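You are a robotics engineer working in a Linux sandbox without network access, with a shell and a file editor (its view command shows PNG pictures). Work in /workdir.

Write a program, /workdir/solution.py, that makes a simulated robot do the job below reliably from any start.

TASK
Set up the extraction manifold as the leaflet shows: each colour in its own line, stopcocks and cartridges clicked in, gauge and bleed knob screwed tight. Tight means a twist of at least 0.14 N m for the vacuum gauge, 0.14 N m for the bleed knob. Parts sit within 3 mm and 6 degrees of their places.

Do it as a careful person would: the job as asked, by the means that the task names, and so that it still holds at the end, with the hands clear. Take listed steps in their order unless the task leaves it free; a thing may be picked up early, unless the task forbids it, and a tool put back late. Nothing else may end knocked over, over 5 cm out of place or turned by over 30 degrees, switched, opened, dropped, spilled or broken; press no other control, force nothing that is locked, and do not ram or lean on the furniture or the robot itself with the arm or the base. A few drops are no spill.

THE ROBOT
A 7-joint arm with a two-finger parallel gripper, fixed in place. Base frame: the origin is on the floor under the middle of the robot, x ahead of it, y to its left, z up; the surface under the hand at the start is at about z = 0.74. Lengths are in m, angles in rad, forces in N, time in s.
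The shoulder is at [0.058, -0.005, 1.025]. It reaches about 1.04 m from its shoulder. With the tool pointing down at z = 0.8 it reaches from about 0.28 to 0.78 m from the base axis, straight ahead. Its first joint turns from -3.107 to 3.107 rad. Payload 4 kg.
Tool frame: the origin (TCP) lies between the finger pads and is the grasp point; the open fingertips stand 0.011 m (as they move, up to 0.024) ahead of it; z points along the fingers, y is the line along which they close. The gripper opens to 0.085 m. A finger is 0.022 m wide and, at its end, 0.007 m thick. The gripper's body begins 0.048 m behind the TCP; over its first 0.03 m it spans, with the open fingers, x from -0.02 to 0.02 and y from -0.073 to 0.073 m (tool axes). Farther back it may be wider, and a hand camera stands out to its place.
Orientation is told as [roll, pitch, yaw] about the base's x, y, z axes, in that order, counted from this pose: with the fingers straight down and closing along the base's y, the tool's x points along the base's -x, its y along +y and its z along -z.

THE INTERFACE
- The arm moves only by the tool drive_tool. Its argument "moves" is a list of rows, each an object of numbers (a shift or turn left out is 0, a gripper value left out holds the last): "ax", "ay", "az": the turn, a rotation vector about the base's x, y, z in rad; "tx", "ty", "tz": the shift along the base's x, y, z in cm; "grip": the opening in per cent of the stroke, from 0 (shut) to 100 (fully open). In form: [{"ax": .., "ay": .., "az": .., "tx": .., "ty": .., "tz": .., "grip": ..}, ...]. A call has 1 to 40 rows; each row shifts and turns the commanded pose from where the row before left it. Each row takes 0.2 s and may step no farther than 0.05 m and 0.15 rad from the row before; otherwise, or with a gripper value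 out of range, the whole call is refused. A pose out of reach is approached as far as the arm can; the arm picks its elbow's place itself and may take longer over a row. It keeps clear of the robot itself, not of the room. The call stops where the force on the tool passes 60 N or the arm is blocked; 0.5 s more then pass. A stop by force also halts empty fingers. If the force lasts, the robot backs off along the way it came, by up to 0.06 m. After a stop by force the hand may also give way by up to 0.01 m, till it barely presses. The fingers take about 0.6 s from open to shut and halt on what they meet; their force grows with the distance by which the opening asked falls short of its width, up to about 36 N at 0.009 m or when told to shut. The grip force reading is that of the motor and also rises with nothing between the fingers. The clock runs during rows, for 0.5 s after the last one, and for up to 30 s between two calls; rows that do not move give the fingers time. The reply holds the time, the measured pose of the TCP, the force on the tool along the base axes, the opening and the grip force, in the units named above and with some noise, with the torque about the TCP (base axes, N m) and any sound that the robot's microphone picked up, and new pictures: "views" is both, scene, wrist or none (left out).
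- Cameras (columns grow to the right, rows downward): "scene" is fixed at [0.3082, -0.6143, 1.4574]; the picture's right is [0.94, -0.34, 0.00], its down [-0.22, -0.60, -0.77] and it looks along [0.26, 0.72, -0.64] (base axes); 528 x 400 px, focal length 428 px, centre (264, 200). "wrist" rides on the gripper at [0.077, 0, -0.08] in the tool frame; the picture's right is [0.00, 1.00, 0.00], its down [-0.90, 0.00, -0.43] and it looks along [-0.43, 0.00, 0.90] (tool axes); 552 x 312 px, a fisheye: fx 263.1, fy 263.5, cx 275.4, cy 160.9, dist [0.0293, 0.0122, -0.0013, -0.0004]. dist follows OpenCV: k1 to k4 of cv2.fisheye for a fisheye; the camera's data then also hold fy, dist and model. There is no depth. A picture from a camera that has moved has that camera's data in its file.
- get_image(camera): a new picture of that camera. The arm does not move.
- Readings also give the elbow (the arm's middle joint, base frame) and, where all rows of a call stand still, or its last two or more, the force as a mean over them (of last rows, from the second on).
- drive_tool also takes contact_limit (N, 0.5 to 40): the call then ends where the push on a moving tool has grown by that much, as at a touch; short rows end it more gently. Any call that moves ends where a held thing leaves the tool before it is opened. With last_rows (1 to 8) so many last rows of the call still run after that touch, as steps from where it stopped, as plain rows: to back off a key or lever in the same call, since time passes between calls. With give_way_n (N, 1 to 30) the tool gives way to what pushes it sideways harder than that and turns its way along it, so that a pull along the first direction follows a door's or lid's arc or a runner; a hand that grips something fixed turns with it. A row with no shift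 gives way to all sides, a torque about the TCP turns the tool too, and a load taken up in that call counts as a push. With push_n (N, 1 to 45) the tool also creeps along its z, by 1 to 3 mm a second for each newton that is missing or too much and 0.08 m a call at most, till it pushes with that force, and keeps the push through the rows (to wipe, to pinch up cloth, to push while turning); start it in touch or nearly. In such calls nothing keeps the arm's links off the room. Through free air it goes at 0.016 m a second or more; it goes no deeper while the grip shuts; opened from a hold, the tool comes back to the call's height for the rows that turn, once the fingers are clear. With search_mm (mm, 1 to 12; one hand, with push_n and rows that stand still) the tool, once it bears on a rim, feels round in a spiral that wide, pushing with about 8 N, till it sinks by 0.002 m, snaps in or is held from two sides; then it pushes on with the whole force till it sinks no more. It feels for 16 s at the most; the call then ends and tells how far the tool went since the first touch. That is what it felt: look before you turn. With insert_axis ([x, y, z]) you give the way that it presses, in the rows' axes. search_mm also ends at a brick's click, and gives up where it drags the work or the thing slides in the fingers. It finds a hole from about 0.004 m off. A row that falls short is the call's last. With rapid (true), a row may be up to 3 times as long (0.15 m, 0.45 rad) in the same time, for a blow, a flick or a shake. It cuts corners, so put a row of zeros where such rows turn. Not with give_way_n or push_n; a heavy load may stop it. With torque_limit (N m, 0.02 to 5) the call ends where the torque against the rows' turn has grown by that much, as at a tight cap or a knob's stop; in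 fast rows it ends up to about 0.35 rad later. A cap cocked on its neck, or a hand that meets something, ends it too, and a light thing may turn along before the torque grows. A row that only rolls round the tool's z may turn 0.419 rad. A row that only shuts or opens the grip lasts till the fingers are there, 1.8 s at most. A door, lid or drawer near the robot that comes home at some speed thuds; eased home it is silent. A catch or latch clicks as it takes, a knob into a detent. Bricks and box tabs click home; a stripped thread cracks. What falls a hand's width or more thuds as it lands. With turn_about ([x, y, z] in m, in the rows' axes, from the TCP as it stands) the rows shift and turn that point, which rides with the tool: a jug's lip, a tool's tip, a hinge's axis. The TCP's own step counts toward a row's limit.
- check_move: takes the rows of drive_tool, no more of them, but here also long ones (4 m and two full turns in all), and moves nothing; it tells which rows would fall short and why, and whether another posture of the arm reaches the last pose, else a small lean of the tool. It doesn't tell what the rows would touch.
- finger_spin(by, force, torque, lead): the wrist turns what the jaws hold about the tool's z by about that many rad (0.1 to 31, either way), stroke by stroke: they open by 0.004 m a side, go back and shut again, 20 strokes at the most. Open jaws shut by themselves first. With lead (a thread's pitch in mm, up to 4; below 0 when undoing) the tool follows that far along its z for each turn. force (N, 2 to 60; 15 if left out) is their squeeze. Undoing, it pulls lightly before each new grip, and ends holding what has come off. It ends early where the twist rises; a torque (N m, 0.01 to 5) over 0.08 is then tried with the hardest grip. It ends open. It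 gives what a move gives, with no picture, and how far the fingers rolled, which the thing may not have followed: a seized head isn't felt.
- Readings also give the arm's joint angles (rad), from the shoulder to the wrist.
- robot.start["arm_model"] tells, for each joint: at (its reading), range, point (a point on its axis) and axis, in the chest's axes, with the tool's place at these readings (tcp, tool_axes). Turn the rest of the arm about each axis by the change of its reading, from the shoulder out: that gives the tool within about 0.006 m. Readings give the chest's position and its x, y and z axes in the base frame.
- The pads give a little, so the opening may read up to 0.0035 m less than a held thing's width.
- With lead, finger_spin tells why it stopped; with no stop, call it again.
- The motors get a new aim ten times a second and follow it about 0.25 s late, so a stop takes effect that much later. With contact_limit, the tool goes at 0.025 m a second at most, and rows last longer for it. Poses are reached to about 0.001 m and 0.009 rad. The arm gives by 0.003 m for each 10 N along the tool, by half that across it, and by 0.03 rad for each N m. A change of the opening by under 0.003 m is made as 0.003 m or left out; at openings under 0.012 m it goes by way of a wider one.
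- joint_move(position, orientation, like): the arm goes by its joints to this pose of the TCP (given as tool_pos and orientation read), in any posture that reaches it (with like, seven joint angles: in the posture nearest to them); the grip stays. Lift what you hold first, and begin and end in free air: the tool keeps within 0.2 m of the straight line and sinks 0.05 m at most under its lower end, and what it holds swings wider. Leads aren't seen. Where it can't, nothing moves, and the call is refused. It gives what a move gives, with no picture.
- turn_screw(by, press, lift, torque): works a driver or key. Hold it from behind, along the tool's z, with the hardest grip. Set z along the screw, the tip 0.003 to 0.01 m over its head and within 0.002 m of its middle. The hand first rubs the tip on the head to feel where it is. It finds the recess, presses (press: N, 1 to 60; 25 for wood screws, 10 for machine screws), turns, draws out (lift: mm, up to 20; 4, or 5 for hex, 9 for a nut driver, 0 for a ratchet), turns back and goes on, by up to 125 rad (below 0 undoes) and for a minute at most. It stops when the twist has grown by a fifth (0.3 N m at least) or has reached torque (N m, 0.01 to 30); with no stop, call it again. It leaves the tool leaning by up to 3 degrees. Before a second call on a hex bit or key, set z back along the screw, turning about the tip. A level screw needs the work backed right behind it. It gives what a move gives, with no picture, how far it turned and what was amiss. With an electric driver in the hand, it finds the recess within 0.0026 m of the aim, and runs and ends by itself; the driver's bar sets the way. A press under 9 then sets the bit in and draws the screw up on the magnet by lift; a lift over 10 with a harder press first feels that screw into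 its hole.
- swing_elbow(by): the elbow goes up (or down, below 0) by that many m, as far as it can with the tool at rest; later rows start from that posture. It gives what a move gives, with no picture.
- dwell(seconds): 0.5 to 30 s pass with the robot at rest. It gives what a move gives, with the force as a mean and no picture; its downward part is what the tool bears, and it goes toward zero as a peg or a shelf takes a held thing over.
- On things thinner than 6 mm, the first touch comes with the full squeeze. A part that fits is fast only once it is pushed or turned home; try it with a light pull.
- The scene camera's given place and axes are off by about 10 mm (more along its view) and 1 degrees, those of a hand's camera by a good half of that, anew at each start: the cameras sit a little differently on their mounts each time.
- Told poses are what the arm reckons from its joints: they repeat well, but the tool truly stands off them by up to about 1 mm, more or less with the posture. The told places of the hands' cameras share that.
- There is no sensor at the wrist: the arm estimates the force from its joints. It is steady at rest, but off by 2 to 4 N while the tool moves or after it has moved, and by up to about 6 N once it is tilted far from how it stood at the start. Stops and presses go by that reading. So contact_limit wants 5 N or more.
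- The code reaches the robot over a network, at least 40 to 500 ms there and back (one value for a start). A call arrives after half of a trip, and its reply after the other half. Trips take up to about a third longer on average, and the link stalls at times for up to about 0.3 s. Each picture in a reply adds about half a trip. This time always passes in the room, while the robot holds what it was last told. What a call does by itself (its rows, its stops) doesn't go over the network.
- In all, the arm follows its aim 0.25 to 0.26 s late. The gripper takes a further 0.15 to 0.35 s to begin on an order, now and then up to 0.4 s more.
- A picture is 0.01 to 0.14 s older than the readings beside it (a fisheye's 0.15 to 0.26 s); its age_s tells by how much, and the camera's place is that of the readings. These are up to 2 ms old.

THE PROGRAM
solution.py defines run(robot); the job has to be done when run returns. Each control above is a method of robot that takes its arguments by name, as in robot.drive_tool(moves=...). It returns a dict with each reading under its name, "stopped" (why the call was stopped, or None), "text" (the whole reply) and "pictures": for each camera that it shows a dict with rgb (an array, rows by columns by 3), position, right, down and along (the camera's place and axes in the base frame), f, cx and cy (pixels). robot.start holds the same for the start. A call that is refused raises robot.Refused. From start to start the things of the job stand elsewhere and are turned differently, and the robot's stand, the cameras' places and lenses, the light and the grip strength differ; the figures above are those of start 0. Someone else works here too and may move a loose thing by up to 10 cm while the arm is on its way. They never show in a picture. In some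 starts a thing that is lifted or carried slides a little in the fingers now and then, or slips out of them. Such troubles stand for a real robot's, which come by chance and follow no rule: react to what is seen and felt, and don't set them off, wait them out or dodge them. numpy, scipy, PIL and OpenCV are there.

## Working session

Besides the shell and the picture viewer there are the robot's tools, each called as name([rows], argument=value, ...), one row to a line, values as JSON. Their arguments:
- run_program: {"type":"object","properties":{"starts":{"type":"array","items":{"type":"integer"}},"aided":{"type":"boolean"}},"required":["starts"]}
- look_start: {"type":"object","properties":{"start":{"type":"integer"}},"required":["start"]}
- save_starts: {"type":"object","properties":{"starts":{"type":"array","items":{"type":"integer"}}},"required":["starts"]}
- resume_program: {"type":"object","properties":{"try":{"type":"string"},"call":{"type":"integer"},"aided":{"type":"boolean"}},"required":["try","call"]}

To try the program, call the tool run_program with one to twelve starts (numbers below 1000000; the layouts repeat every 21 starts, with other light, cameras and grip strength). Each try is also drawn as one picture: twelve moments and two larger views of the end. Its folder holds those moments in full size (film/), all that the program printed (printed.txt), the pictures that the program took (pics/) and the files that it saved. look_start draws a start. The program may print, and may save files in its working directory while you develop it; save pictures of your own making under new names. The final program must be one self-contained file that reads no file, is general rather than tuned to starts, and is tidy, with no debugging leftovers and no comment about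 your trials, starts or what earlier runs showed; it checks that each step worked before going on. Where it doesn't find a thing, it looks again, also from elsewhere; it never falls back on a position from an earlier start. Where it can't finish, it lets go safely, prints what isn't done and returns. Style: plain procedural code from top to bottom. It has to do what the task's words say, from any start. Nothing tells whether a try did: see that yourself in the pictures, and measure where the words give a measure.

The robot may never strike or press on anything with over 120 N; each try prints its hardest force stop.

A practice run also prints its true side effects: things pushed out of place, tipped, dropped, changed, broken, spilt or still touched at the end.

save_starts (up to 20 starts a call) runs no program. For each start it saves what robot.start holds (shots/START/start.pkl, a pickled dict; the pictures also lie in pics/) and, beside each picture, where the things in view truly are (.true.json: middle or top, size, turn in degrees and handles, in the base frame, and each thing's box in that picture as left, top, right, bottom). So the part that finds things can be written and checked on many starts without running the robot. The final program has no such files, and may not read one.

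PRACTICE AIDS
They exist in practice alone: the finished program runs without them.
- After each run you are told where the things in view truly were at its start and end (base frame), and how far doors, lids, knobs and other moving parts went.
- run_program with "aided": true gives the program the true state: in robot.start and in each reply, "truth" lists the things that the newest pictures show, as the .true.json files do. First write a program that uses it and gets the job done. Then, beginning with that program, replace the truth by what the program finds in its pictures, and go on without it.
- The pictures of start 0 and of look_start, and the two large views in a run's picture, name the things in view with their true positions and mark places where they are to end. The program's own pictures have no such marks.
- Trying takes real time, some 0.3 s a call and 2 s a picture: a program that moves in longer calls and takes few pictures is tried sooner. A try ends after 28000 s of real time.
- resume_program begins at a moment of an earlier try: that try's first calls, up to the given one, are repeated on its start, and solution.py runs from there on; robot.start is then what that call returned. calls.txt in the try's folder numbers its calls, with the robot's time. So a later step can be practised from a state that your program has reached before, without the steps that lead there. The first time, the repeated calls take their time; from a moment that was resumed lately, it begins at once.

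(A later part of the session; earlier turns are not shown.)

View /workdir/v/m0.png

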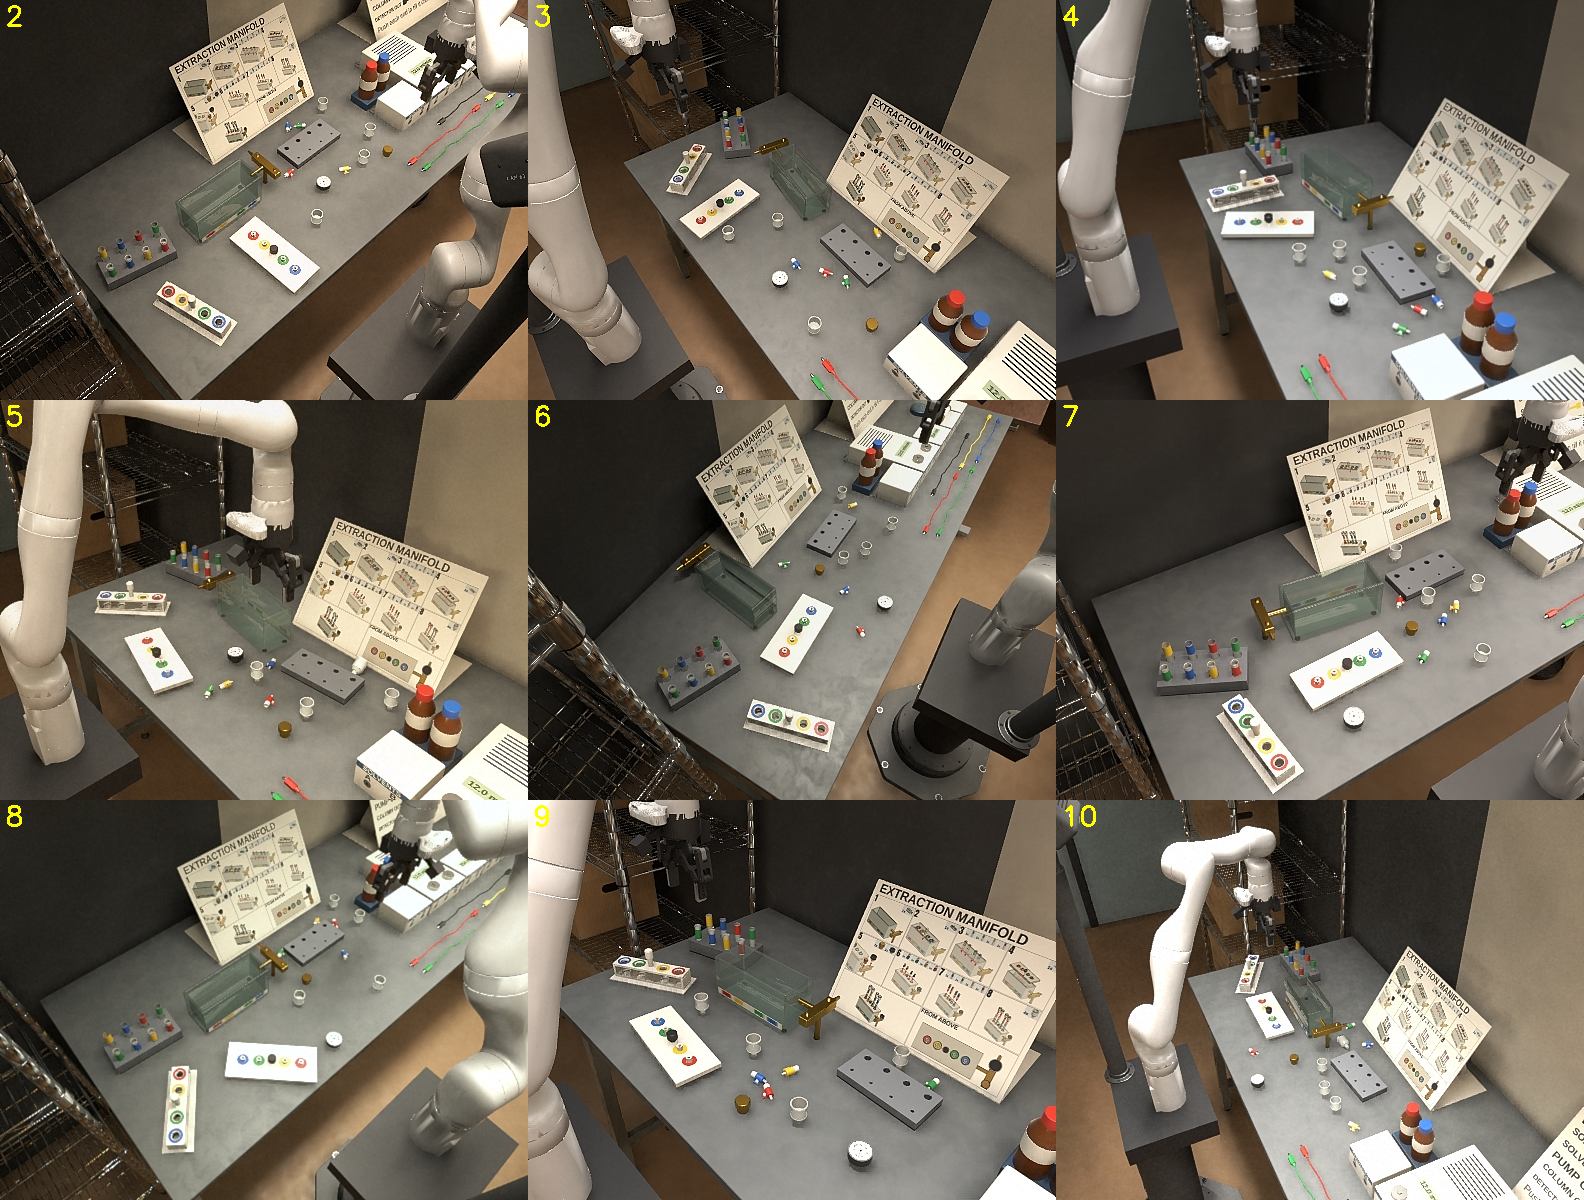

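View /workdir/v/m1.png

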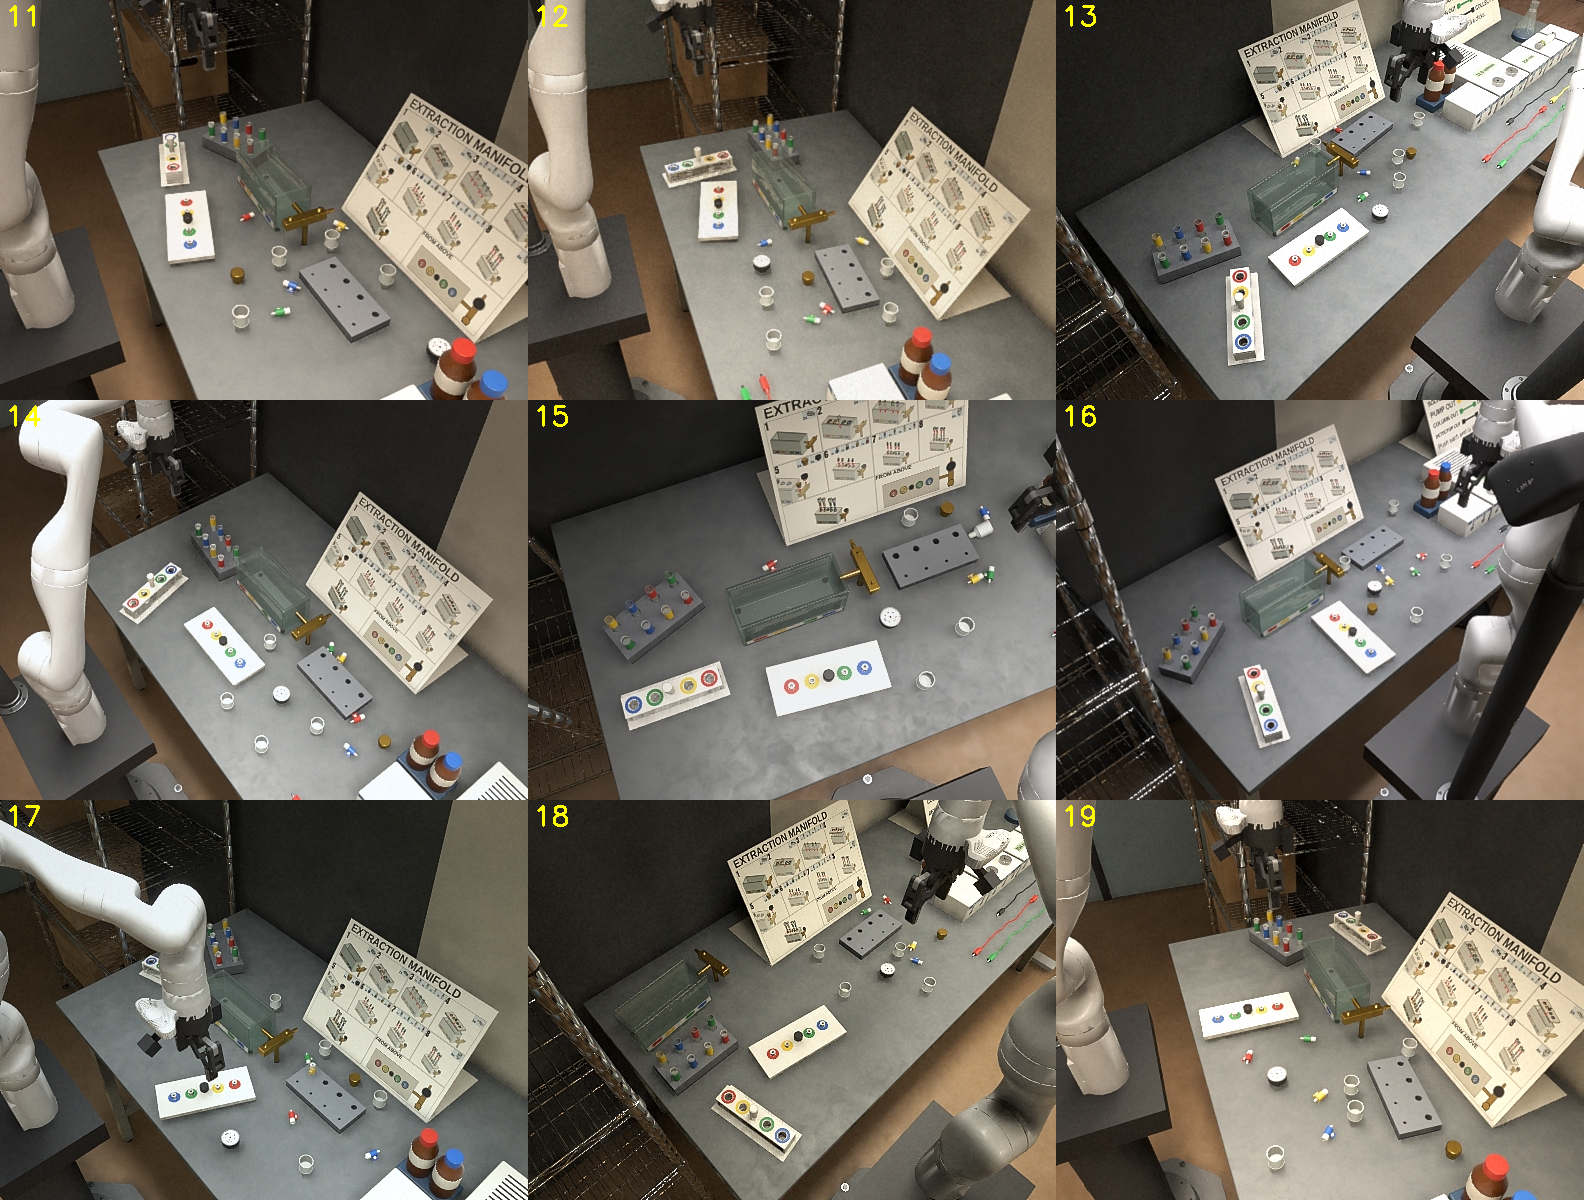

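```bash
cd /workdir; python3 -c "
import json
from collections import defaultdict
D=defaultdict(list)
for s in range(20):
    seen=set()
    for c in ['scene','wrist']:
        for t in json.load(open(f'shots/{s}/pics/000_{c}.true.json'))['things']:
            k=(t['name'],tuple(t['centre']))
            if k in seen: continue
            seen.add(k)
            D[t['name']].append((s,t))
for n,l in D.items():
    print(n,len(l),set(tuple(t['size']) for s,t in l), set(k for s,t in l for k in t))
    if n in('collection tube','sorbent cartridge'): 
        import numpy as np
        a=np.array([t['centre'] for s,t in l]); print(a.min(0),a.max(0)); continue
    by=defaultdict(list)
    for s,t in l: by[s].append('(%.3f %.3f %.3f y%d t%d)'%(*t['centre'],t['yaw'],t['tilt']))
    for s in by: print('  ',s,' '.join(by[s]))
"
```

```text
glass vacuum chamber 20 {(0.279, 0.118, 0.108)} {'size', 'tilt', 'foot_top_z', 'yaw', 'name', 'box', 'centre'}
   0 (0.710 0.253 0.794 y-5 t0)
   1 (0.625 0.134 0.794 y93 t0)
   2 (0.637 0.107 0.794 y-91 t0)
   3 (0.660 0.138 0.794 y81 t0)
   4 (0.656 0.146 0.794 y-82 t0)
   5 (0.609 0.083 0.794 y85 t0)
   6 (0.727 0.208 0.794 y-10 t0)
   7 (0.597 0.188 0.794 y82 t0)
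   8 (0.644 0.093 0.794 y-91 t0)
   9 (0.600 0.111 0.794 y-86 t0)
   10 (0.578 0.138 0.794 y-91 t0)
   11 (0.589 0.079 0.794 y-90 t0)
   12 (0.571 0.087 0.794 y-87 t0)
   13 (0.589 0.128 0.794 y-90 t0)
   14 (0.628 -0.003 0.794 y-92 t0)
   15 (0.589 0.079 0.794 y-90 t0)
   16 (0.590 0.061 0.794 y-92 t0)
   17 (0.589 -0.122 0.794 y-90 t0)
   18 (0.764 0.147 0.794 y-85 t0)
   19 (0.619 0.036 0.794 y-91 t0)
tube carrier 20 {(0.197, 0.069, 0.086)} {'size', 'tilt', 'foot_top_z', 'yaw', 'name', 'box', 'centre'}
   0 (0.412 0.443 0.783 y34 t0)
   1 (0.423 0.336 0.783 y97 t0)
   2 (0.449 0.374 0.783 y-165 t0)
   3 (0.450 0.391 0.783 y-143 t0)
   4 (0.422 0.274 0.783 y-179 t0)
   5 (0.426 0.342 0.783 y135 t0)
   6 (0.393 0.429 0.783 y15 t0)
   7 (0.399 0.443 0.783 y7 t0)
   8 (0.474 0.397 0.783 y142 t0)
   9 (0.461 0.400 0.783 y119 t0)
   10 (0.463 0.468 0.783 y60 t0)
   11 (0.417 0.364 0.783 y75 t0)
   12 (0.388 0.322 0.783 y-175 t0)
   13 (0.432 0.437 0.783 y145 t0)
   14 (0.378 0.236 0.783 y16 t0)
   15 (0.492 0.371 0.783 y89 t0)
   16 (0.387 0.322 0.783 y157 t0)
   17 (0.550 0.177 0.783 y107 t0)
   18 (0.399 0.196 0.783 y-169 t0)
   19 (0.784 0.293 0.783 y101 t0)
chamber lid 20 {(0.224, 0.096, 0.041)} {'size', 'tilt', 'foot_top_z', 'yaw', 'name', 'box', 'centre'}
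   0 (0.400 0.221 0.760 y-104 t0)
   1 (0.414 0.141 0.760 y16 t0)
   2 (0.437 0.128 0.760 y-177 t0)
   3 (0.445 0.195 0.760 y9 t0)
   4 (0.437 0.120 0.760 y157 t0)
   5 (0.350 0.096 0.760 y-103 t0)
   6 (0.497 0.212 0.760 y-89 t0)
   7 (0.450 0.210 0.760 y-90 t0)
   8 (0.421 0.158 0.760 y45 t0)
   9 (0.363 0.160 0.760 y83 t0)
   10 (0.449 0.225 0.760 y-91 t0)
   11 (0.372 0.105 0.760 y-105 t0)
   12 (0.394 0.138 0.760 y-106 t0)
   13 (0.447 0.206 0.760 y-94 t0)
   14 (0.434 -0.015 0.760 y-90 t0)
   15 (0.418 0.088 0.760 y-96 t0)
   16 (0.391 0.027 0.760 y175 t0)
   17 (0.383 -0.218 0.760 y154 t0)
   18 (0.478 -0.008 0.760 y-100 t0)
   19 (0.385 0.065 0.760 y176 t0)
collection tube 80 {(0.016, 0.016, 0.08)} {'size', 'tilt', 'foot_top_z', 'yaw', 'name', 'box', 'centre'}
[0.548 0.091 0.784] [0.779 0.523 0.784]
sample cup 80 {(0.029, 0.029, 0.048)} {'size', 'tilt', 'foot_top_z', 'yaw', 'name', 'box', 'centre'}
   0 (0.482 -0.249 0.764 y-78 t0) (0.357 -0.059 0.764 y-176 t0) (0.507 0.013 0.764 y62 t0) (0.597 -0.285 0.764 y108 t0)
   1 (0.430 -0.087 0.764 y36 t0) (0.516 -0.172 0.764 y167 t0) (0.638 -0.277 0.764 y-160 t0) (0.598 -0.373 0.764 y24 t0)
   2 (0.432 -0.022 0.764 y119 t0) (0.485 -0.269 0.764 y-14 t0) (0.711 -0.341 0.764 y-29 t0) (0.541 -0.362 0.764 y-110 t0)
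   3 (0.418 -0.250 0.764 y25 t0) (0.536 0.041 0.764 y56 t0) (0.722 -0.242 0.764 y-118 t0) (0.405 0.087 0.764 y61 t0)
   4 (0.731 -0.202 0.764 y-35 t0) (0.456 -0.039 0.764 y49 t0) (0.544 -0.065 0.764 y-40 t0) (0.544 -0.166 0.764 y-130 t0)
   5 (0.487 -0.114 0.764 y-179 t0) (0.646 -0.375 0.764 y21 t0) (0.687 -0.248 0.754 y-65 t65) (0.488 -0.274 0.764 y106 t0)
   6 (0.505 -0.063 0.764 y-179 t0) (0.464 -0.131 0.764 y134 t0) (0.439 -0.272 0.764 y-144 t0) (0.640 -0.322 0.764 y133 t0)
   7 (0.326 -0.047 0.764 y17 t0) (0.486 -0.180 0.764 y-123 t0) (0.514 -0.054 0.764 y66 t0) (0.675 -0.081 0.764 y108 t0)
   8 (0.612 -0.379 0.764 y-128 t0) (0.713 -0.371 0.764 y43 t0) (0.509 -0.019 0.764 y16 t0) (0.401 -0.221 0.764 y78 t0)
   9 (0.472 0.211 0.764 y-10 t0) (0.466 0.029 0.764 y34 t0) (0.654 -0.189 0.764 y-175 t0) (0.415 -0.150 0.764 y-173 t0)
   10 (0.475 -0.239 0.764 y13 t0) (0.617 -0.011 0.754 y-180 t90) (0.471 -0.173 0.764 y-90 t0) (0.504 -0.087 0.764 y128 t0)
   11 (0.370 -0.197 0.764 y39 t0) (0.499 -0.091 0.764 y172 t0) (0.665 -0.226 0.764 y60 t0) (0.621 -0.093 0.764 y-156 t0)
   12 (0.406 -0.200 0.764 y138 t0) (0.690 -0.212 0.764 y96 t0) (0.632 -0.330 0.764 y-104 t0) (0.383 -0.312 0.764 y156 t0)
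   13 (0.441 -0.068 0.764 y150 t0) (0.684 -0.007 0.764 y-76 t0) (0.560 -0.303 0.764 y-55 t0) (0.499 -0.136 0.764 y171 t0)
   14 (0.474 -0.330 0.764 y-94 t0) (0.526 -0.087 0.764 y93 t0) (0.347 -0.159 0.764 y-126 t0) (0.347 -0.291 0.764 y-168 t0)
   15 (0.669 -0.197 0.764 y-26 t0) (0.345 -0.077 0.764 y59 t0) (0.414 -0.194 0.764 y8 t0) (0.595 -0.330 0.754 y3 t65)
   16 (0.394 -0.351 0.764 y58 t0) (0.580 -0.131 0.764 y16 t0) (0.318 -0.133 0.764 y72 t0) (0.661 -0.427 0.764 y143 t0)
   17 (0.696 -0.112 0.764 y-166 t0) (0.666 -0.508 0.764 y67 t0) (0.426 -0.518 0.764 y-133 t0) (0.680 -0.317 0.764 y0 t0)
   18 (0.357 -0.361 0.764 y-40 t0) (0.484 -0.402 0.764 y-5 t0) (0.631 -0.236 0.764 y-173 t0) (0.494 -0.190 0.764 y-9 t0)
   19 (0.669 -0.194 0.770 y48 t2) (0.327 -0.327 0.764 y-94 t0) (0.514 -0.235 0.764 y121 t0) (0.494 -0.293 0.764 y51 t0)
stopcock 60 {(0.014, 0.021, 0.035)} {'size', 'tilt', 'foot_top_z', 'yaw', 'name', 'box', 'centre'}
   0 (0.662 -0.040 0.746 y-13 t90) (0.599 0.015 0.746 y122 t90) (0.615 -0.225 0.746 y-94 t90)
   1 (0.659 -0.029 0.746 y47 t90) (0.534 -0.096 0.746 y26 t90) (0.439 -0.002 0.746 y-59 t90)
   2 (0.597 -0.090 0.746 y-176 t90) (0.500 -0.214 0.746 y149 t90) (0.713 -0.243 0.746 y-35 t90)
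   3 (0.541 -0.156 0.746 y-150 t90) (0.745 -0.149 0.746 y-25 t90) (0.562 -0.206 0.746 y145 t90)
   4 (0.625 -0.281 0.746 y29 t90) (0.501 -0.109 0.746 y26 t90) (0.560 -0.316 0.746 y-143 t90)
   5 (0.461 -0.189 0.746 y-66 t90) (0.421 -0.084 0.750 y85 t90) (0.379 -0.076 0.750 y124 t90)
   6 (0.358 0.120 0.746 y-125 t90) (0.596 -0.312 0.746 y-28 t90) (0.652 0.029 0.746 y139 t90)
   7 (0.549 -0.006 0.746 y-133 t90) (0.471 -0.103 0.746 y47 t90) (0.396 0.052 0.746 y27 t90)
   8 (0.655 -0.317 0.746 y64 t90) (0.698 -0.284 0.746 y-156 t90) (0.674 -0.107 0.746 y-151 t90)
   9 (0.416 -0.067 0.746 y155 t90) (0.486 -0.052 0.746 y76 t90) (0.656 -0.259 0.746 y91 t90)
   10 (0.341 0.078 0.746 y-148 t90) (0.495 -0.315 0.746 y-149 t90) (0.672 0.063 0.746 y101 t90)
   11 (0.500 0.080 0.746 y102 t90) (0.677 -0.042 0.746 y-154 t90) (0.448 -0.197 0.746 y77 t90)
   12 (0.523 -0.257 0.746 y-150 t90) (0.694 -0.089 0.746 y36 t90) (0.484 -0.268 0.746 y55 t90)
   13 (0.707 -0.124 0.746 y88 t90) (0.694 0.061 0.746 y34 t90) (0.484 0.023 0.746 y5 t90)
   14 (0.570 -0.362 0.748 y-102 t90) (0.649 -0.220 0.746 y111 t90) (0.646 -0.183 0.746 y135 t90)
   15 (0.679 0.109 0.746 y-165 t90) (0.505 -0.271 0.746 y9 t90) (0.501 -0.303 0.746 y54 t90)
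   16 (0.467 -0.341 0.746 y158 t90) (0.462 -0.192 0.746 y77 t90) (0.438 -0.272 0.746 y85 t90)
   17 (0.498 -0.401 0.746 y-35 t90) (0.609 -0.345 0.770 y-74 t4) (0.643 -0.301 0.746 y-33 t90)
   18 (0.650 -0.555 0.746 y78 t90) (0.480 -0.460 0.746 y16 t90) (0.664 -0.469 0.746 y-12 t90)
   19 (0.346 -0.062 0.746 y152 t90) (0.453 -0.215 0.746 y114 t90) (0.491 -0.056 0.746 y61 t90)
sorbent cartridge 40 {(0.016, 0.016, 0.07)} {'size', 'tilt', 'foot_top_z', 'yaw', 'name', 'box', 'centre'}
[0.522 0.112 0.779] [0.695 0.458 0.779]
```

```bash
cd /workdir; cat > cam.py <<'E'
import numpy as np, cv2, json, pickle
def axes(c): return np.array([c['right'],c['down'],c['along']],float).T
def rays(c,uv):
    uv=np.atleast_2d(np.array(uv,float))
    x=(uv[:,0]-c['cx'])/c['f']; y=(uv[:,1]-c['cy'])/c.get('fy',c['f'])
    if c.get('model')=='fisheye':
        k=c['dist']; td=np.hypot(x,y); t=td.copy()
        for _ in range(8): t=td/(1+k[0]*t**2+k[1]*t**4+k[2]*t**6+k[3]*t**8)
        s=np.sin(t)/np.maximum(td,1e-9)
        d=np.c_[x*s,y*s,np.cos(t)]
    else:
        d=np.c_[x,y,np.ones(len(x))]; d/=np.linalg.norm(d,axis=1)[:,None]
    return d@axes(c).T
def onplane(c,uv,z):
    d=rays(c,uv); p=np.array(c['position'])
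    return p+d*((z-p[2])/d[:,2])[:,None]
def project(c,P):
    P=np.array(P,float); q=(P-np.array(c['position']))@axes(c)
    if c.get('model')=='fisheye':
        r=np.hypot(q[...,0],q[...,1]); t=np.arctan2(r,q[...,2]); k=c['dist']
        s=t*(1+k[0]*t**2+k[1]*t**4+k[2]*t**6+k[3]*t**8)/np.maximum(r,1e-9)
    else: s=1/q[...,2]
    return np.stack([c['cx']+c['f']*q[...,0]*s,c['cy']+c.get('fy',c['f'])*q[...,1]*s],-1)
def load(path):
    c=json.load(open(path.replace('.png','.json'))); c['rgb']=cv2.imread(path)[:,:,::-1].copy(); return c
E
python3 -c "
from cam import *
d=pickle.load(open('shots/0/start.pkl','rb'));c=d['pictures']['scene']
print(onplane(c,np.array([[937,640],[1255,1062],[1490,965],[331,443],[932,328]])/3,0.74))
for z in (0.95,1.0,1.05): print(onplane(c,np.array([[1138,330]])/3,z))
d=pickle.load(open('shots/1/start.pkl','rb'));c=d['pictures']['scene']
print(onplane(c,np.array([[1392,965],[1563,838],[108,597],[775,362]])/3,0.74))
"
```

```text
[[ 0.70366995  0.1098785   0.74      ]
 [ 0.7201837  -0.3119584   0.74      ]
 [ 0.90619562 -0.30621853  0.74      ]
 [ 0.24781023  0.60381606  0.74      ]
 [ 0.93532496  0.61904202  0.74      ]]
[[0.91146594 0.19585014 0.95      ]]
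[[0.85201916 0.11601666 1.        ]]
[[0.79257238 0.03618318 1.05      ]]
[[ 0.68663131 -0.32953299  0.74      ]
 [ 0.86658344 -0.33917648  0.74      ]
 [ 0.23837841  0.53530561  0.74      ]
 [ 0.9036059   0.51643026  0.74      ]]
```

```bash
cd /workdir; python3 -c "
import pickle,cv2,numpy as np
ims=[]
for s in range(20):
    d=pickle.load(open(f'shots/{s}/start.pkl','rb'))
    im=d['pictures']['wrist']['rgb'][:,:,::-1].copy()
    g=cv2.cvtColor(im,cv2.COLOR_BGR2GRAY)
    print(s,round(cv2.Laplacian(cv2.GaussianBlur(g,(0,0),0.8),cv2.CV_32F).std(),2),im.reshape(-1,3).mean(0).round())
    cv2.putText(im,str(s),(5,25),0,0.9,(0,255,255),2)
    ims.append(im)
sub=ims[2:14]
cv2.imwrite(f'v/m0.png',np.vstack([np.hstack(sub[i*3:i*3+3]) for i in range(4)]))
"
```

```text
0 5.27 [127. 144. 160.]
1 6.81 [154. 154. 153.]
2 5.69 [138. 159. 173.]
3 5.86 [110. 120. 131.]
4 6.7 [121. 131. 135.]
5 8.29 [145. 163. 171.]
6 7.75 [155. 174. 187.]
7 8.7 [145. 158. 173.]
8 10.76 [154. 170. 177.]
9 7.46 [114. 124. 130.]
10 7.44 [115. 126. 130.]
11 7.98 [116. 128. 135.]
12 8.86 [136. 152. 162.]
13 8.08 [138. 148. 152.]
14 7.34 [126. 137. 143.]
15 7.84 [135. 146. 156.]
16 8.75 [146. 150. 154.]
17 10.05 [138. 147. 146.]
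18 8.33 [120. 131. 136.]
19 6.41 [128. 143. 150.]
```

View /workdir/v/m0.png

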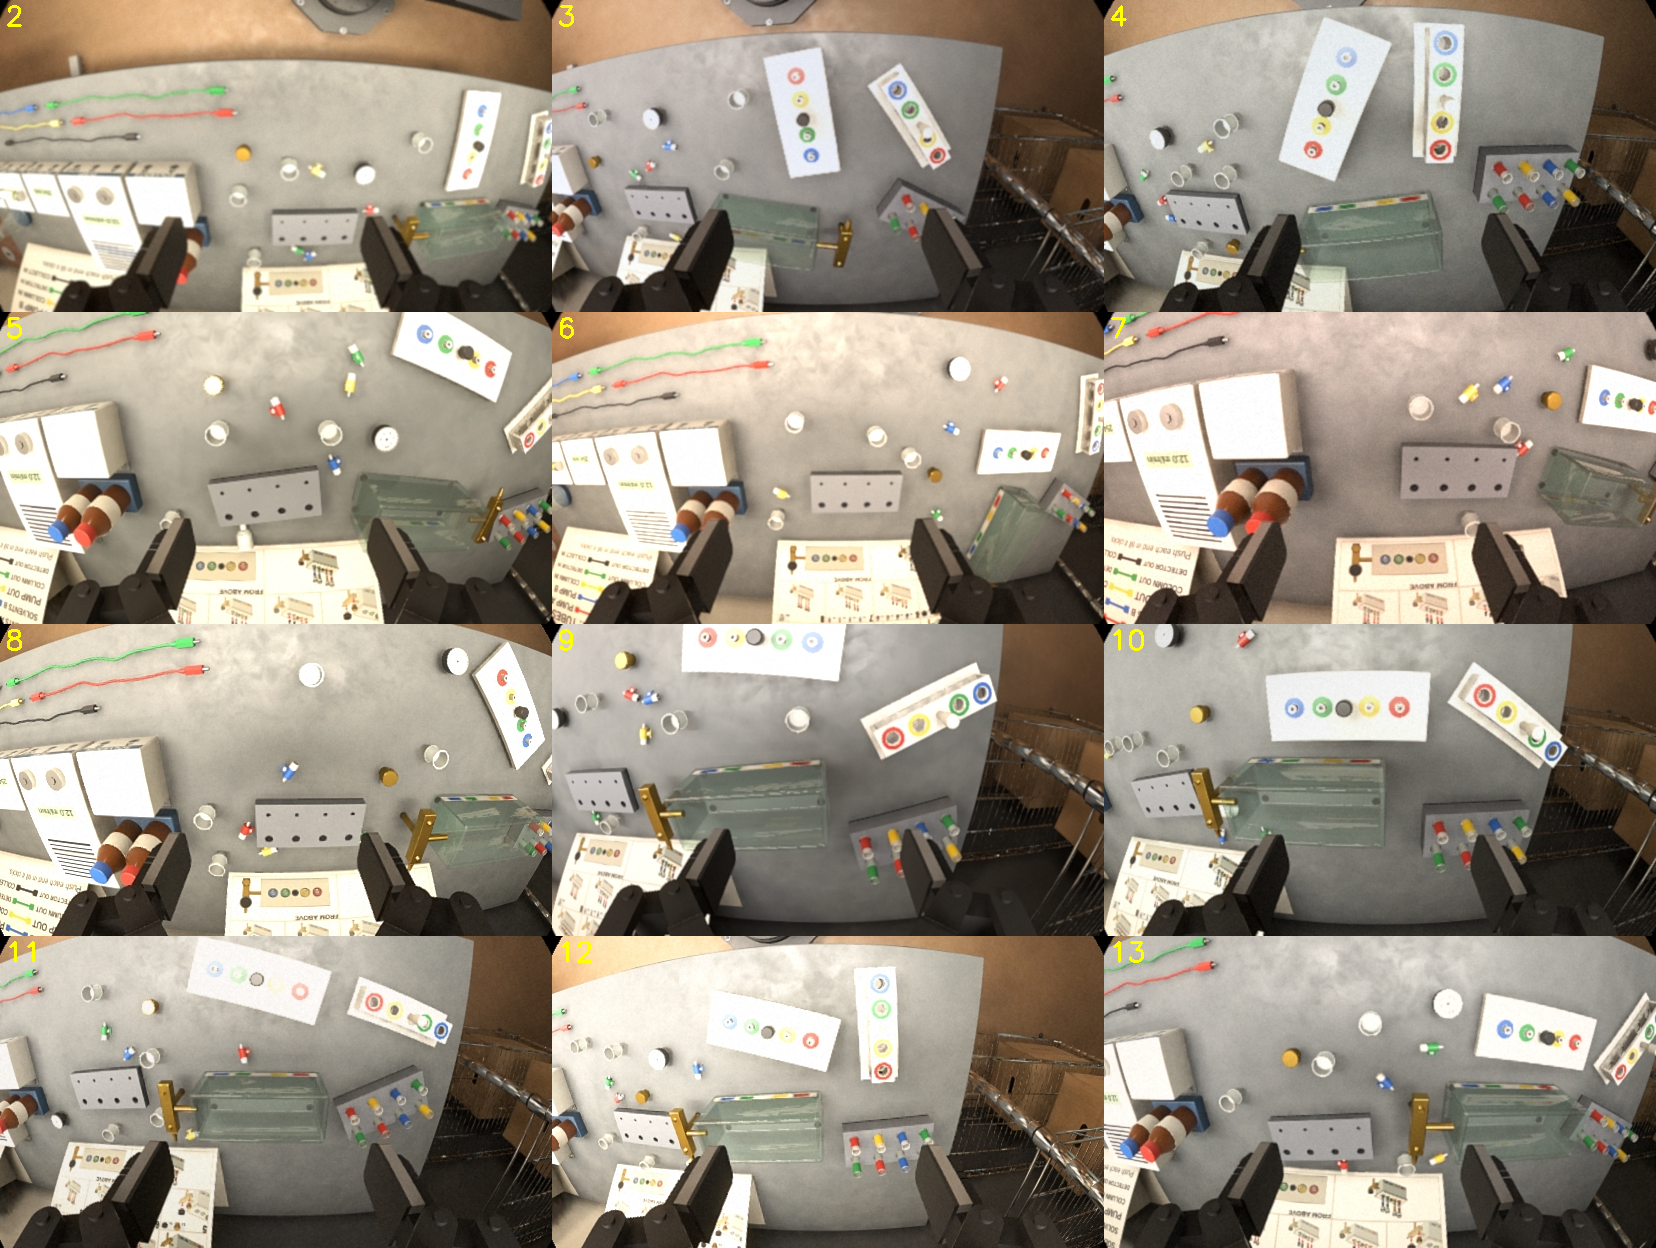

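```bash
cd /workdir; python3 -c "
from cam import *
d=pickle.load(open('shots/12/start.pkl','rb'));c=d['pictures']['scene']
print(onplane(c,np.array([[848-528,205],[935-528,318]]),0.74))
"
cat > lib0.py <<'E'
import numpy as np, cv2
from scipy.spatial.transform import Rotation as Rot
R0=np.diag([-1.,1,-1])
def rpy(r,p,y): return Rot.from_euler('xyz',[r,p,y]).as_matrix()@R0
S={}
def note(r):
    S['r']=r; S['p']=np.array(r['tool_pos']); S['R']=rpy(*r['orientation']); return r
def rows_to(p0,R0_,p,R,step=0.045,ang=0.14):
    d=np.array(p)-p0; w=Rot.from_matrix(R@R0_.T).as_rotvec()
    n=int(max(1,np.ceil(np.linalg.norm(d)/step),np.ceil(np.linalg.norm(w)/ang)))
    return [dict(tx=100*d[0]/n,ty=100*d[1]/n,tz=100*d[2]/n,ax=w[0]/n,ay=w[1]/n,az=w[2]/n) for _ in range(n)]
def go(robot,p,R=None,grip=None,step=0.045,still=0,**kw):
    R=S['R'] if R is None else R
    rows=rows_to(S['p'],S['R'],p,R,step)+[{} for _ in range(still)]
    if grip is not None: rows[0]['grip']=grip
    r=note(robot.drive_tool(moves=rows,**kw))
    print('go',np.round(p,4),'->',r['tool_pos'],r['orientation'],'F',r['ft_force'],'gap',r['finger_gap'],r['stopped'],'t',r['clock'])
    return r
CAM=np.array([0.077,0,-0.08]); AL=np.array([-0.432,0,0.902])
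def look(robot,target,dist,R,views='wrist'):
    p=np.array(target)-R@AL*dist-R@CAM
    return go(robot,p,R,views=views,still=1)
E
cat > ex.py <<'E'
def run(robot):
    note(robot.start)
    r=go(robot,[0.5,-0.1,1.1],rpy(0,-0.65,0),views='both')
    print(r['text'])
    b0=np.array([0.725,0.06,0.74]); b1=np.array([0.715,-0.36,0.74]); up=np.array([0.14,0,0.26])
    R=rpy(0,-0.65,0)
    for v in (0.8,0.52,0.3):
        for u in (0.2,0.5,0.8) if v!=0.52 else (0.8,0.5,0.2):
            look(robot,b0+(b1-b0)*u+up*v,0.17,R)
    go(robot,[0.5,-0.1,1.1],rpy(0,0,0),views='both')
E
cat lib0.py ex.py > solution.py
```

```text
[[ 0.7145536   0.0713262   0.74      ]
 [ 0.71773021 -0.34454451  0.74      ]]
```

run_program(starts=[12], aided=true)

```text
start 12: the program ran to its end; ended at 25 s after 11 calls; force stops 0; side effects: none; picture: runs/003_start12/film.png
truly, at the start (base frame, m): glass vacuum chamber middle [0.571, 0.087, 0.794], turned -87.0 degrees; tube carrier middle [0.388, 0.322, 0.783], turned -175.0 degrees; chamber lid middle [0.394, 0.138, 0.76], turned -106.0 degrees; collection tube middle [0.645, 0.336, 0.784], turned -84.0 degrees; sample cup middle [0.406, -0.2, 0.764], turned 138.0 degrees; collection tube middle [0.636, 0.428, 0.784], turned -84.0 degrees; sample cup middle [0.69, -0.212, 0.764], turned 96.0 degrees; collection tube middle [0.65, 0.291, 0.784], turned -84.0 degrees; sample cup middle [0.632, -0.33, 0.764], turned -104.0 degrees; collection tube middle [0.641, 0.382, 0.784], turned -84.0 degrees; sample cup middle [0.383, -0.312, 0.764], turned 156.0 degrees; stopcock middle [0.523, -0.257, 0.746], turned -150.0 degrees; sorbent cartridge middle [0.602, 0.286, 0.779], turned -84.0 degrees; stopcock middle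 [0.694, -0.089, 0.746], turned 36.0 degrees; sorbent cartridge middle [0.597, 0.332, 0.779], turned -84.0 degrees; stopcock middle [0.484, -0.268, 0.746], turned 55.0 degrees
truly, at the end (base frame, m): glass vacuum chamber middle [0.571, 0.087, 0.794], turned -87.0 degrees; tube carrier middle [0.388, 0.322, 0.783], turned -175.0 degrees; chamber lid middle [0.394, 0.138, 0.76], turned -106.0 degrees; collection tube middle [0.645, 0.336, 0.784], turned -84.0 degrees; sample cup middle [0.406, -0.2, 0.764], turned 138.0 degrees; collection tube middle [0.636, 0.428, 0.784], turned -84.0 degrees; sample cup middle [0.69, -0.212, 0.764], turned 96.0 degrees; collection tube middle [0.65, 0.291, 0.784], turned -84.0 degrees; sample cup middle [0.632, -0.33, 0.764], turned -104.0 degrees; collection tube middle [0.641, 0.382, 0.784], turned -84.0 degrees; sample cup middle [0.383, -0.312, 0.764], turned 156.0 degrees; stopcock middle [0.523, -0.257, 0.746], turned -150.0 degrees; sorbent cartridge middle [0.602, 0.286, 0.779], turned -84.0 degrees; stopcock middle [0.694, -0.089, 0.746], turned 36.0 degrees; sorbent cartridge middle [0.597, 0.332, 0.779], turned -84.0 degrees; stopcock middle [0.484, -0.268, 0.746], turned 55.0 degrees
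go [ 0.5 -0.1  1.1] -> [0.4993, -0.1002, 1.0999] [0.003, -0.648, 0.003] F [-1.7, 0.9, 1.8] gap 0.0853 None t 3.1
clock: 3.1
tool_pos: [0.4993, -0.1002, 1.0999]
orientation: [0.003, -0.648, 0.003]
ft_force: [-1.7, 0.9, 1.8]
torque: [0.01, 0.0, 0.07]
finger_gap: 0.0853
grip_force: 0.0
joint angles: [1.115, -0.34, 1.164, 1.976, 0.367, 0.674, 3.067]
elbow: [0.0089, -0.125, 1.4231]
joints allow a turn about the tool's z of: [6.283, -0.698]
chest position: [0.0, 0.0001, 1.0247]
chest axes: [[1.0, 0.0, 0.0], [0.0, 1.0, 0.0], [0.0, 0.0, 1.0]]
go [ 0.7934 -0.024   1.0085] -> [0.7936, -0.0242, 1.0086] [0.0, -0.653, -0.003] F [-0.5, 0.8, 0.5] gap 0.0853 None t 6.4
go [ 0.7904 -0.15    1.0085] -> [0.7899, -0.1504, 1.0089] [-0.005, -0.65, 0.003] F [-0.7, 1.3, -0.6] gap 0.0853 None t 8.4
go [ 0.7874 -0.276   1.0085] -> [0.7882, -0.2764, 1.0082] [0.003, -0.649, -0.002] F [-1.6, 1.0, -0.2] gap 0.0853 None t 10.6
go [ 0.7482 -0.276   0.9357] -> [0.7481, -0.2753, 0.9367] [0.002, -0.651, -0.002] F [-1.3, 0.6, 0.0] gap 0.0853 None t 12.2
go [ 0.7512 -0.15    0.9357] -> [0.7513, -0.1496, 0.9354] [0.0, -0.65, 0.0] F [-0.8, 0.5, 1.3] gap 0.0853 None t 14.0
go [ 0.7542 -0.024   0.9357] -> [0.7545, -0.024, 0.9358] [0.002, -0.65, 0.0] F [-1.2, 0.0, 0.4] gap 0.0853 None t 16.0
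go [ 0.7234 -0.024   0.8785] -> [0.7236, -0.0243, 0.8785] [0.002, -0.65, -0.002] F [0.3, 0.3, -0.1] gap 0.0853 None t 17.8
go [ 0.7204 -0.15    0.8785] -> [0.7201, -0.15, 0.8784] [0.0, -0.65, 0.002] F [-1.6, 0.7, 0.6] gap 0.0853 None t 19.6
go [ 0.7174 -0.276   0.8785] -> [0.7175, -0.2754, 0.879] [-0.009, -0.647, 0.004] F [-1.0, 0.6, -0.3] gap 0.0853 None t 22.2
go [ 0.5 -0.1  1.1] -> [0.4998, -0.1005, 1.099] [0.0, -0.007, -0.003] F [-0.4, -0.1, 0.1] gap 0.0853 None t 24.9
```

```bash
cd /workdir; ls runs/003_start12 runs/003_start12/pics; cat runs/003_start12/calls.txt | cut -c1-200; cat > mont.py <<'E'
import sys,cv2,numpy as np,glob
def mont(files,out,cols=3,scale=1,rot=False):
    ims=[]
    for f in files:
        im=cv2.imread(f)
        if rot: im=im[::-1,::-1].copy()
        if scale!=1: im=cv2.resize(im,None,fx=scale,fy=scale,interpolation=cv2.INTER_CUBIC)
        cv2.putText(im,f.split('/')[-1][:-4],(3,14),0,0.45,(255,0,255),1); ims.append(im)
    h=max(i.shape[0] for i in ims); w=max(i.shape[1] for i in ims)
    ims=[cv2.copyMakeBorder(i,0,h-i.shape[0],0,w-i.shape[1],0) for i in ims]
    while len(ims)%cols: ims.append(np.zeros_like(ims[0]))
    cv2.imwrite(out,np.vstack([np.hstack(ims[i:i+cols]) for i in range(0,len(ims),cols)]))
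if __name__=='__main__':
    mont(sys.argv[4:],'v/m.png',int(sys.argv[1]),float(sys.argv[2]),sys.argv[3]=='r')
E
python3 mont.py 3 1 r runs/003_start12/pics/0{02,03,04,07,06,05,08,09,10}_wrist.png
```

```text
runs/003_start12:
calls.txt
film
film.png
pics
printed.txt
solution.py

runs/003_start12/pics:
000_scene.json
000_scene.png
000_wrist.json
000_wrist.png
001_scene.json
001_scene.png
001_wrist.json
001_wrist.png
002_wrist.json
002_wrist.png
003_wrist.json
003_wrist.png
005_wrist.json
005_wrist.png
006_wrist.json
006_wrist.png
007_wrist.json
007_wrist.png
009_wrist.json
009_wrist.png
010_wrist.json
010_wrist.png
011_wrist.json
011_wrist.png
013_wrist.json
013_wrist.png
014_scene.json
014_scene.png
014_wrist.json
014_wrist.png
1 3.1 s drive_tool
2 6.4 s drive_tool
3 8.4 s drive_tool
4 10.6 s drive_tool
5 12.2 s drive_tool
6 14.0 s drive_tool
7 16.0 s drive_tool
8 17.8 s drive_tool
9 19.6 s drive_tool
10 22.2 s drive_tool
11 24.9 s drive_tool[ WARN:0@0.023] global loadsave.cpp:275 findDecoder imread_('runs/003_start12/pics/004_wrist.png'): can't open/read file: check file path/integrity
Traceback (most recent call last):
  File "/workdir/mont.py", line 14, in <module>
    mont(sys.argv[4:],'v/m.png',int(sys.argv[1]),float(sys.argv[2]),sys.argv[3]=='r')
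    ~~~~^^^^^^^^^^^^^^^^^^^^^^^^^^^^^^^^^^^^^^^^^^^^^^^^^^^^^^^^^^^^^^^^^^^^^^^^^^^^^
  File "/workdir/mont.py", line 6, in mont
    if rot: im=im[::-1,::-1].copy()
               ~~^^^^^^^^^^^
TypeError: 'NoneType' object is not subscriptable
```

View /workdir/v/m.png

```text
The path /workdir/v/m.png does not exist. Please provide a valid path.
```

```bash
cd /workdir; python3 mont.py 3 1 r runs/003_start12/pics/0{02,03,05,09,07,06,10,11,13}_wrist.png
```

```text
(no output)
```

View /workdir/v/m.png

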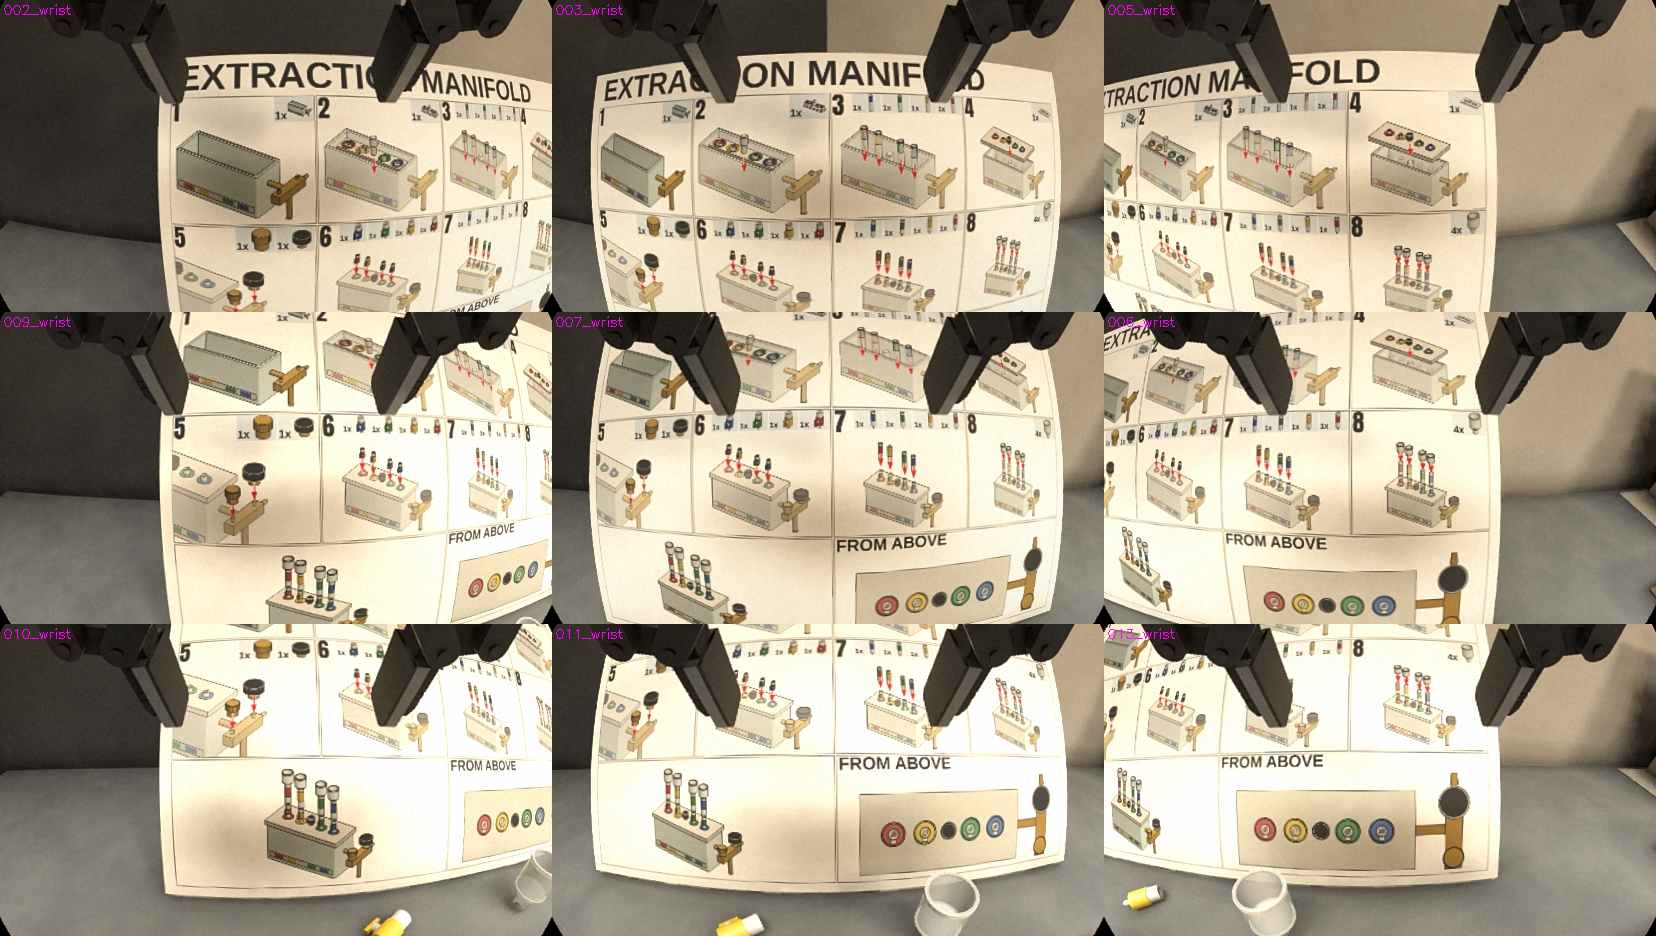

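```bash
cd /workdir; python3 -c "
import cv2,numpy as np
def g(n,x0,y0,x1,y1,s):
    im=cv2.imread(f'runs/003_start12/pics/{n}_wrist.png')[::-1,::-1]
    return cv2.resize(im[y0:y1,x0:x1],None,fx=s,fy=s,interpolation=cv2.INTER_CUBIC)
a=g('013',120,130,400,260,5); b=g('010',250,135,390,265,5); c=g('007',140,100,280,230,5)
cv2.imwrite('v/m.png',np.vstack([a,np.hstack([b,c])]))
"
```

```text
(no output)
```

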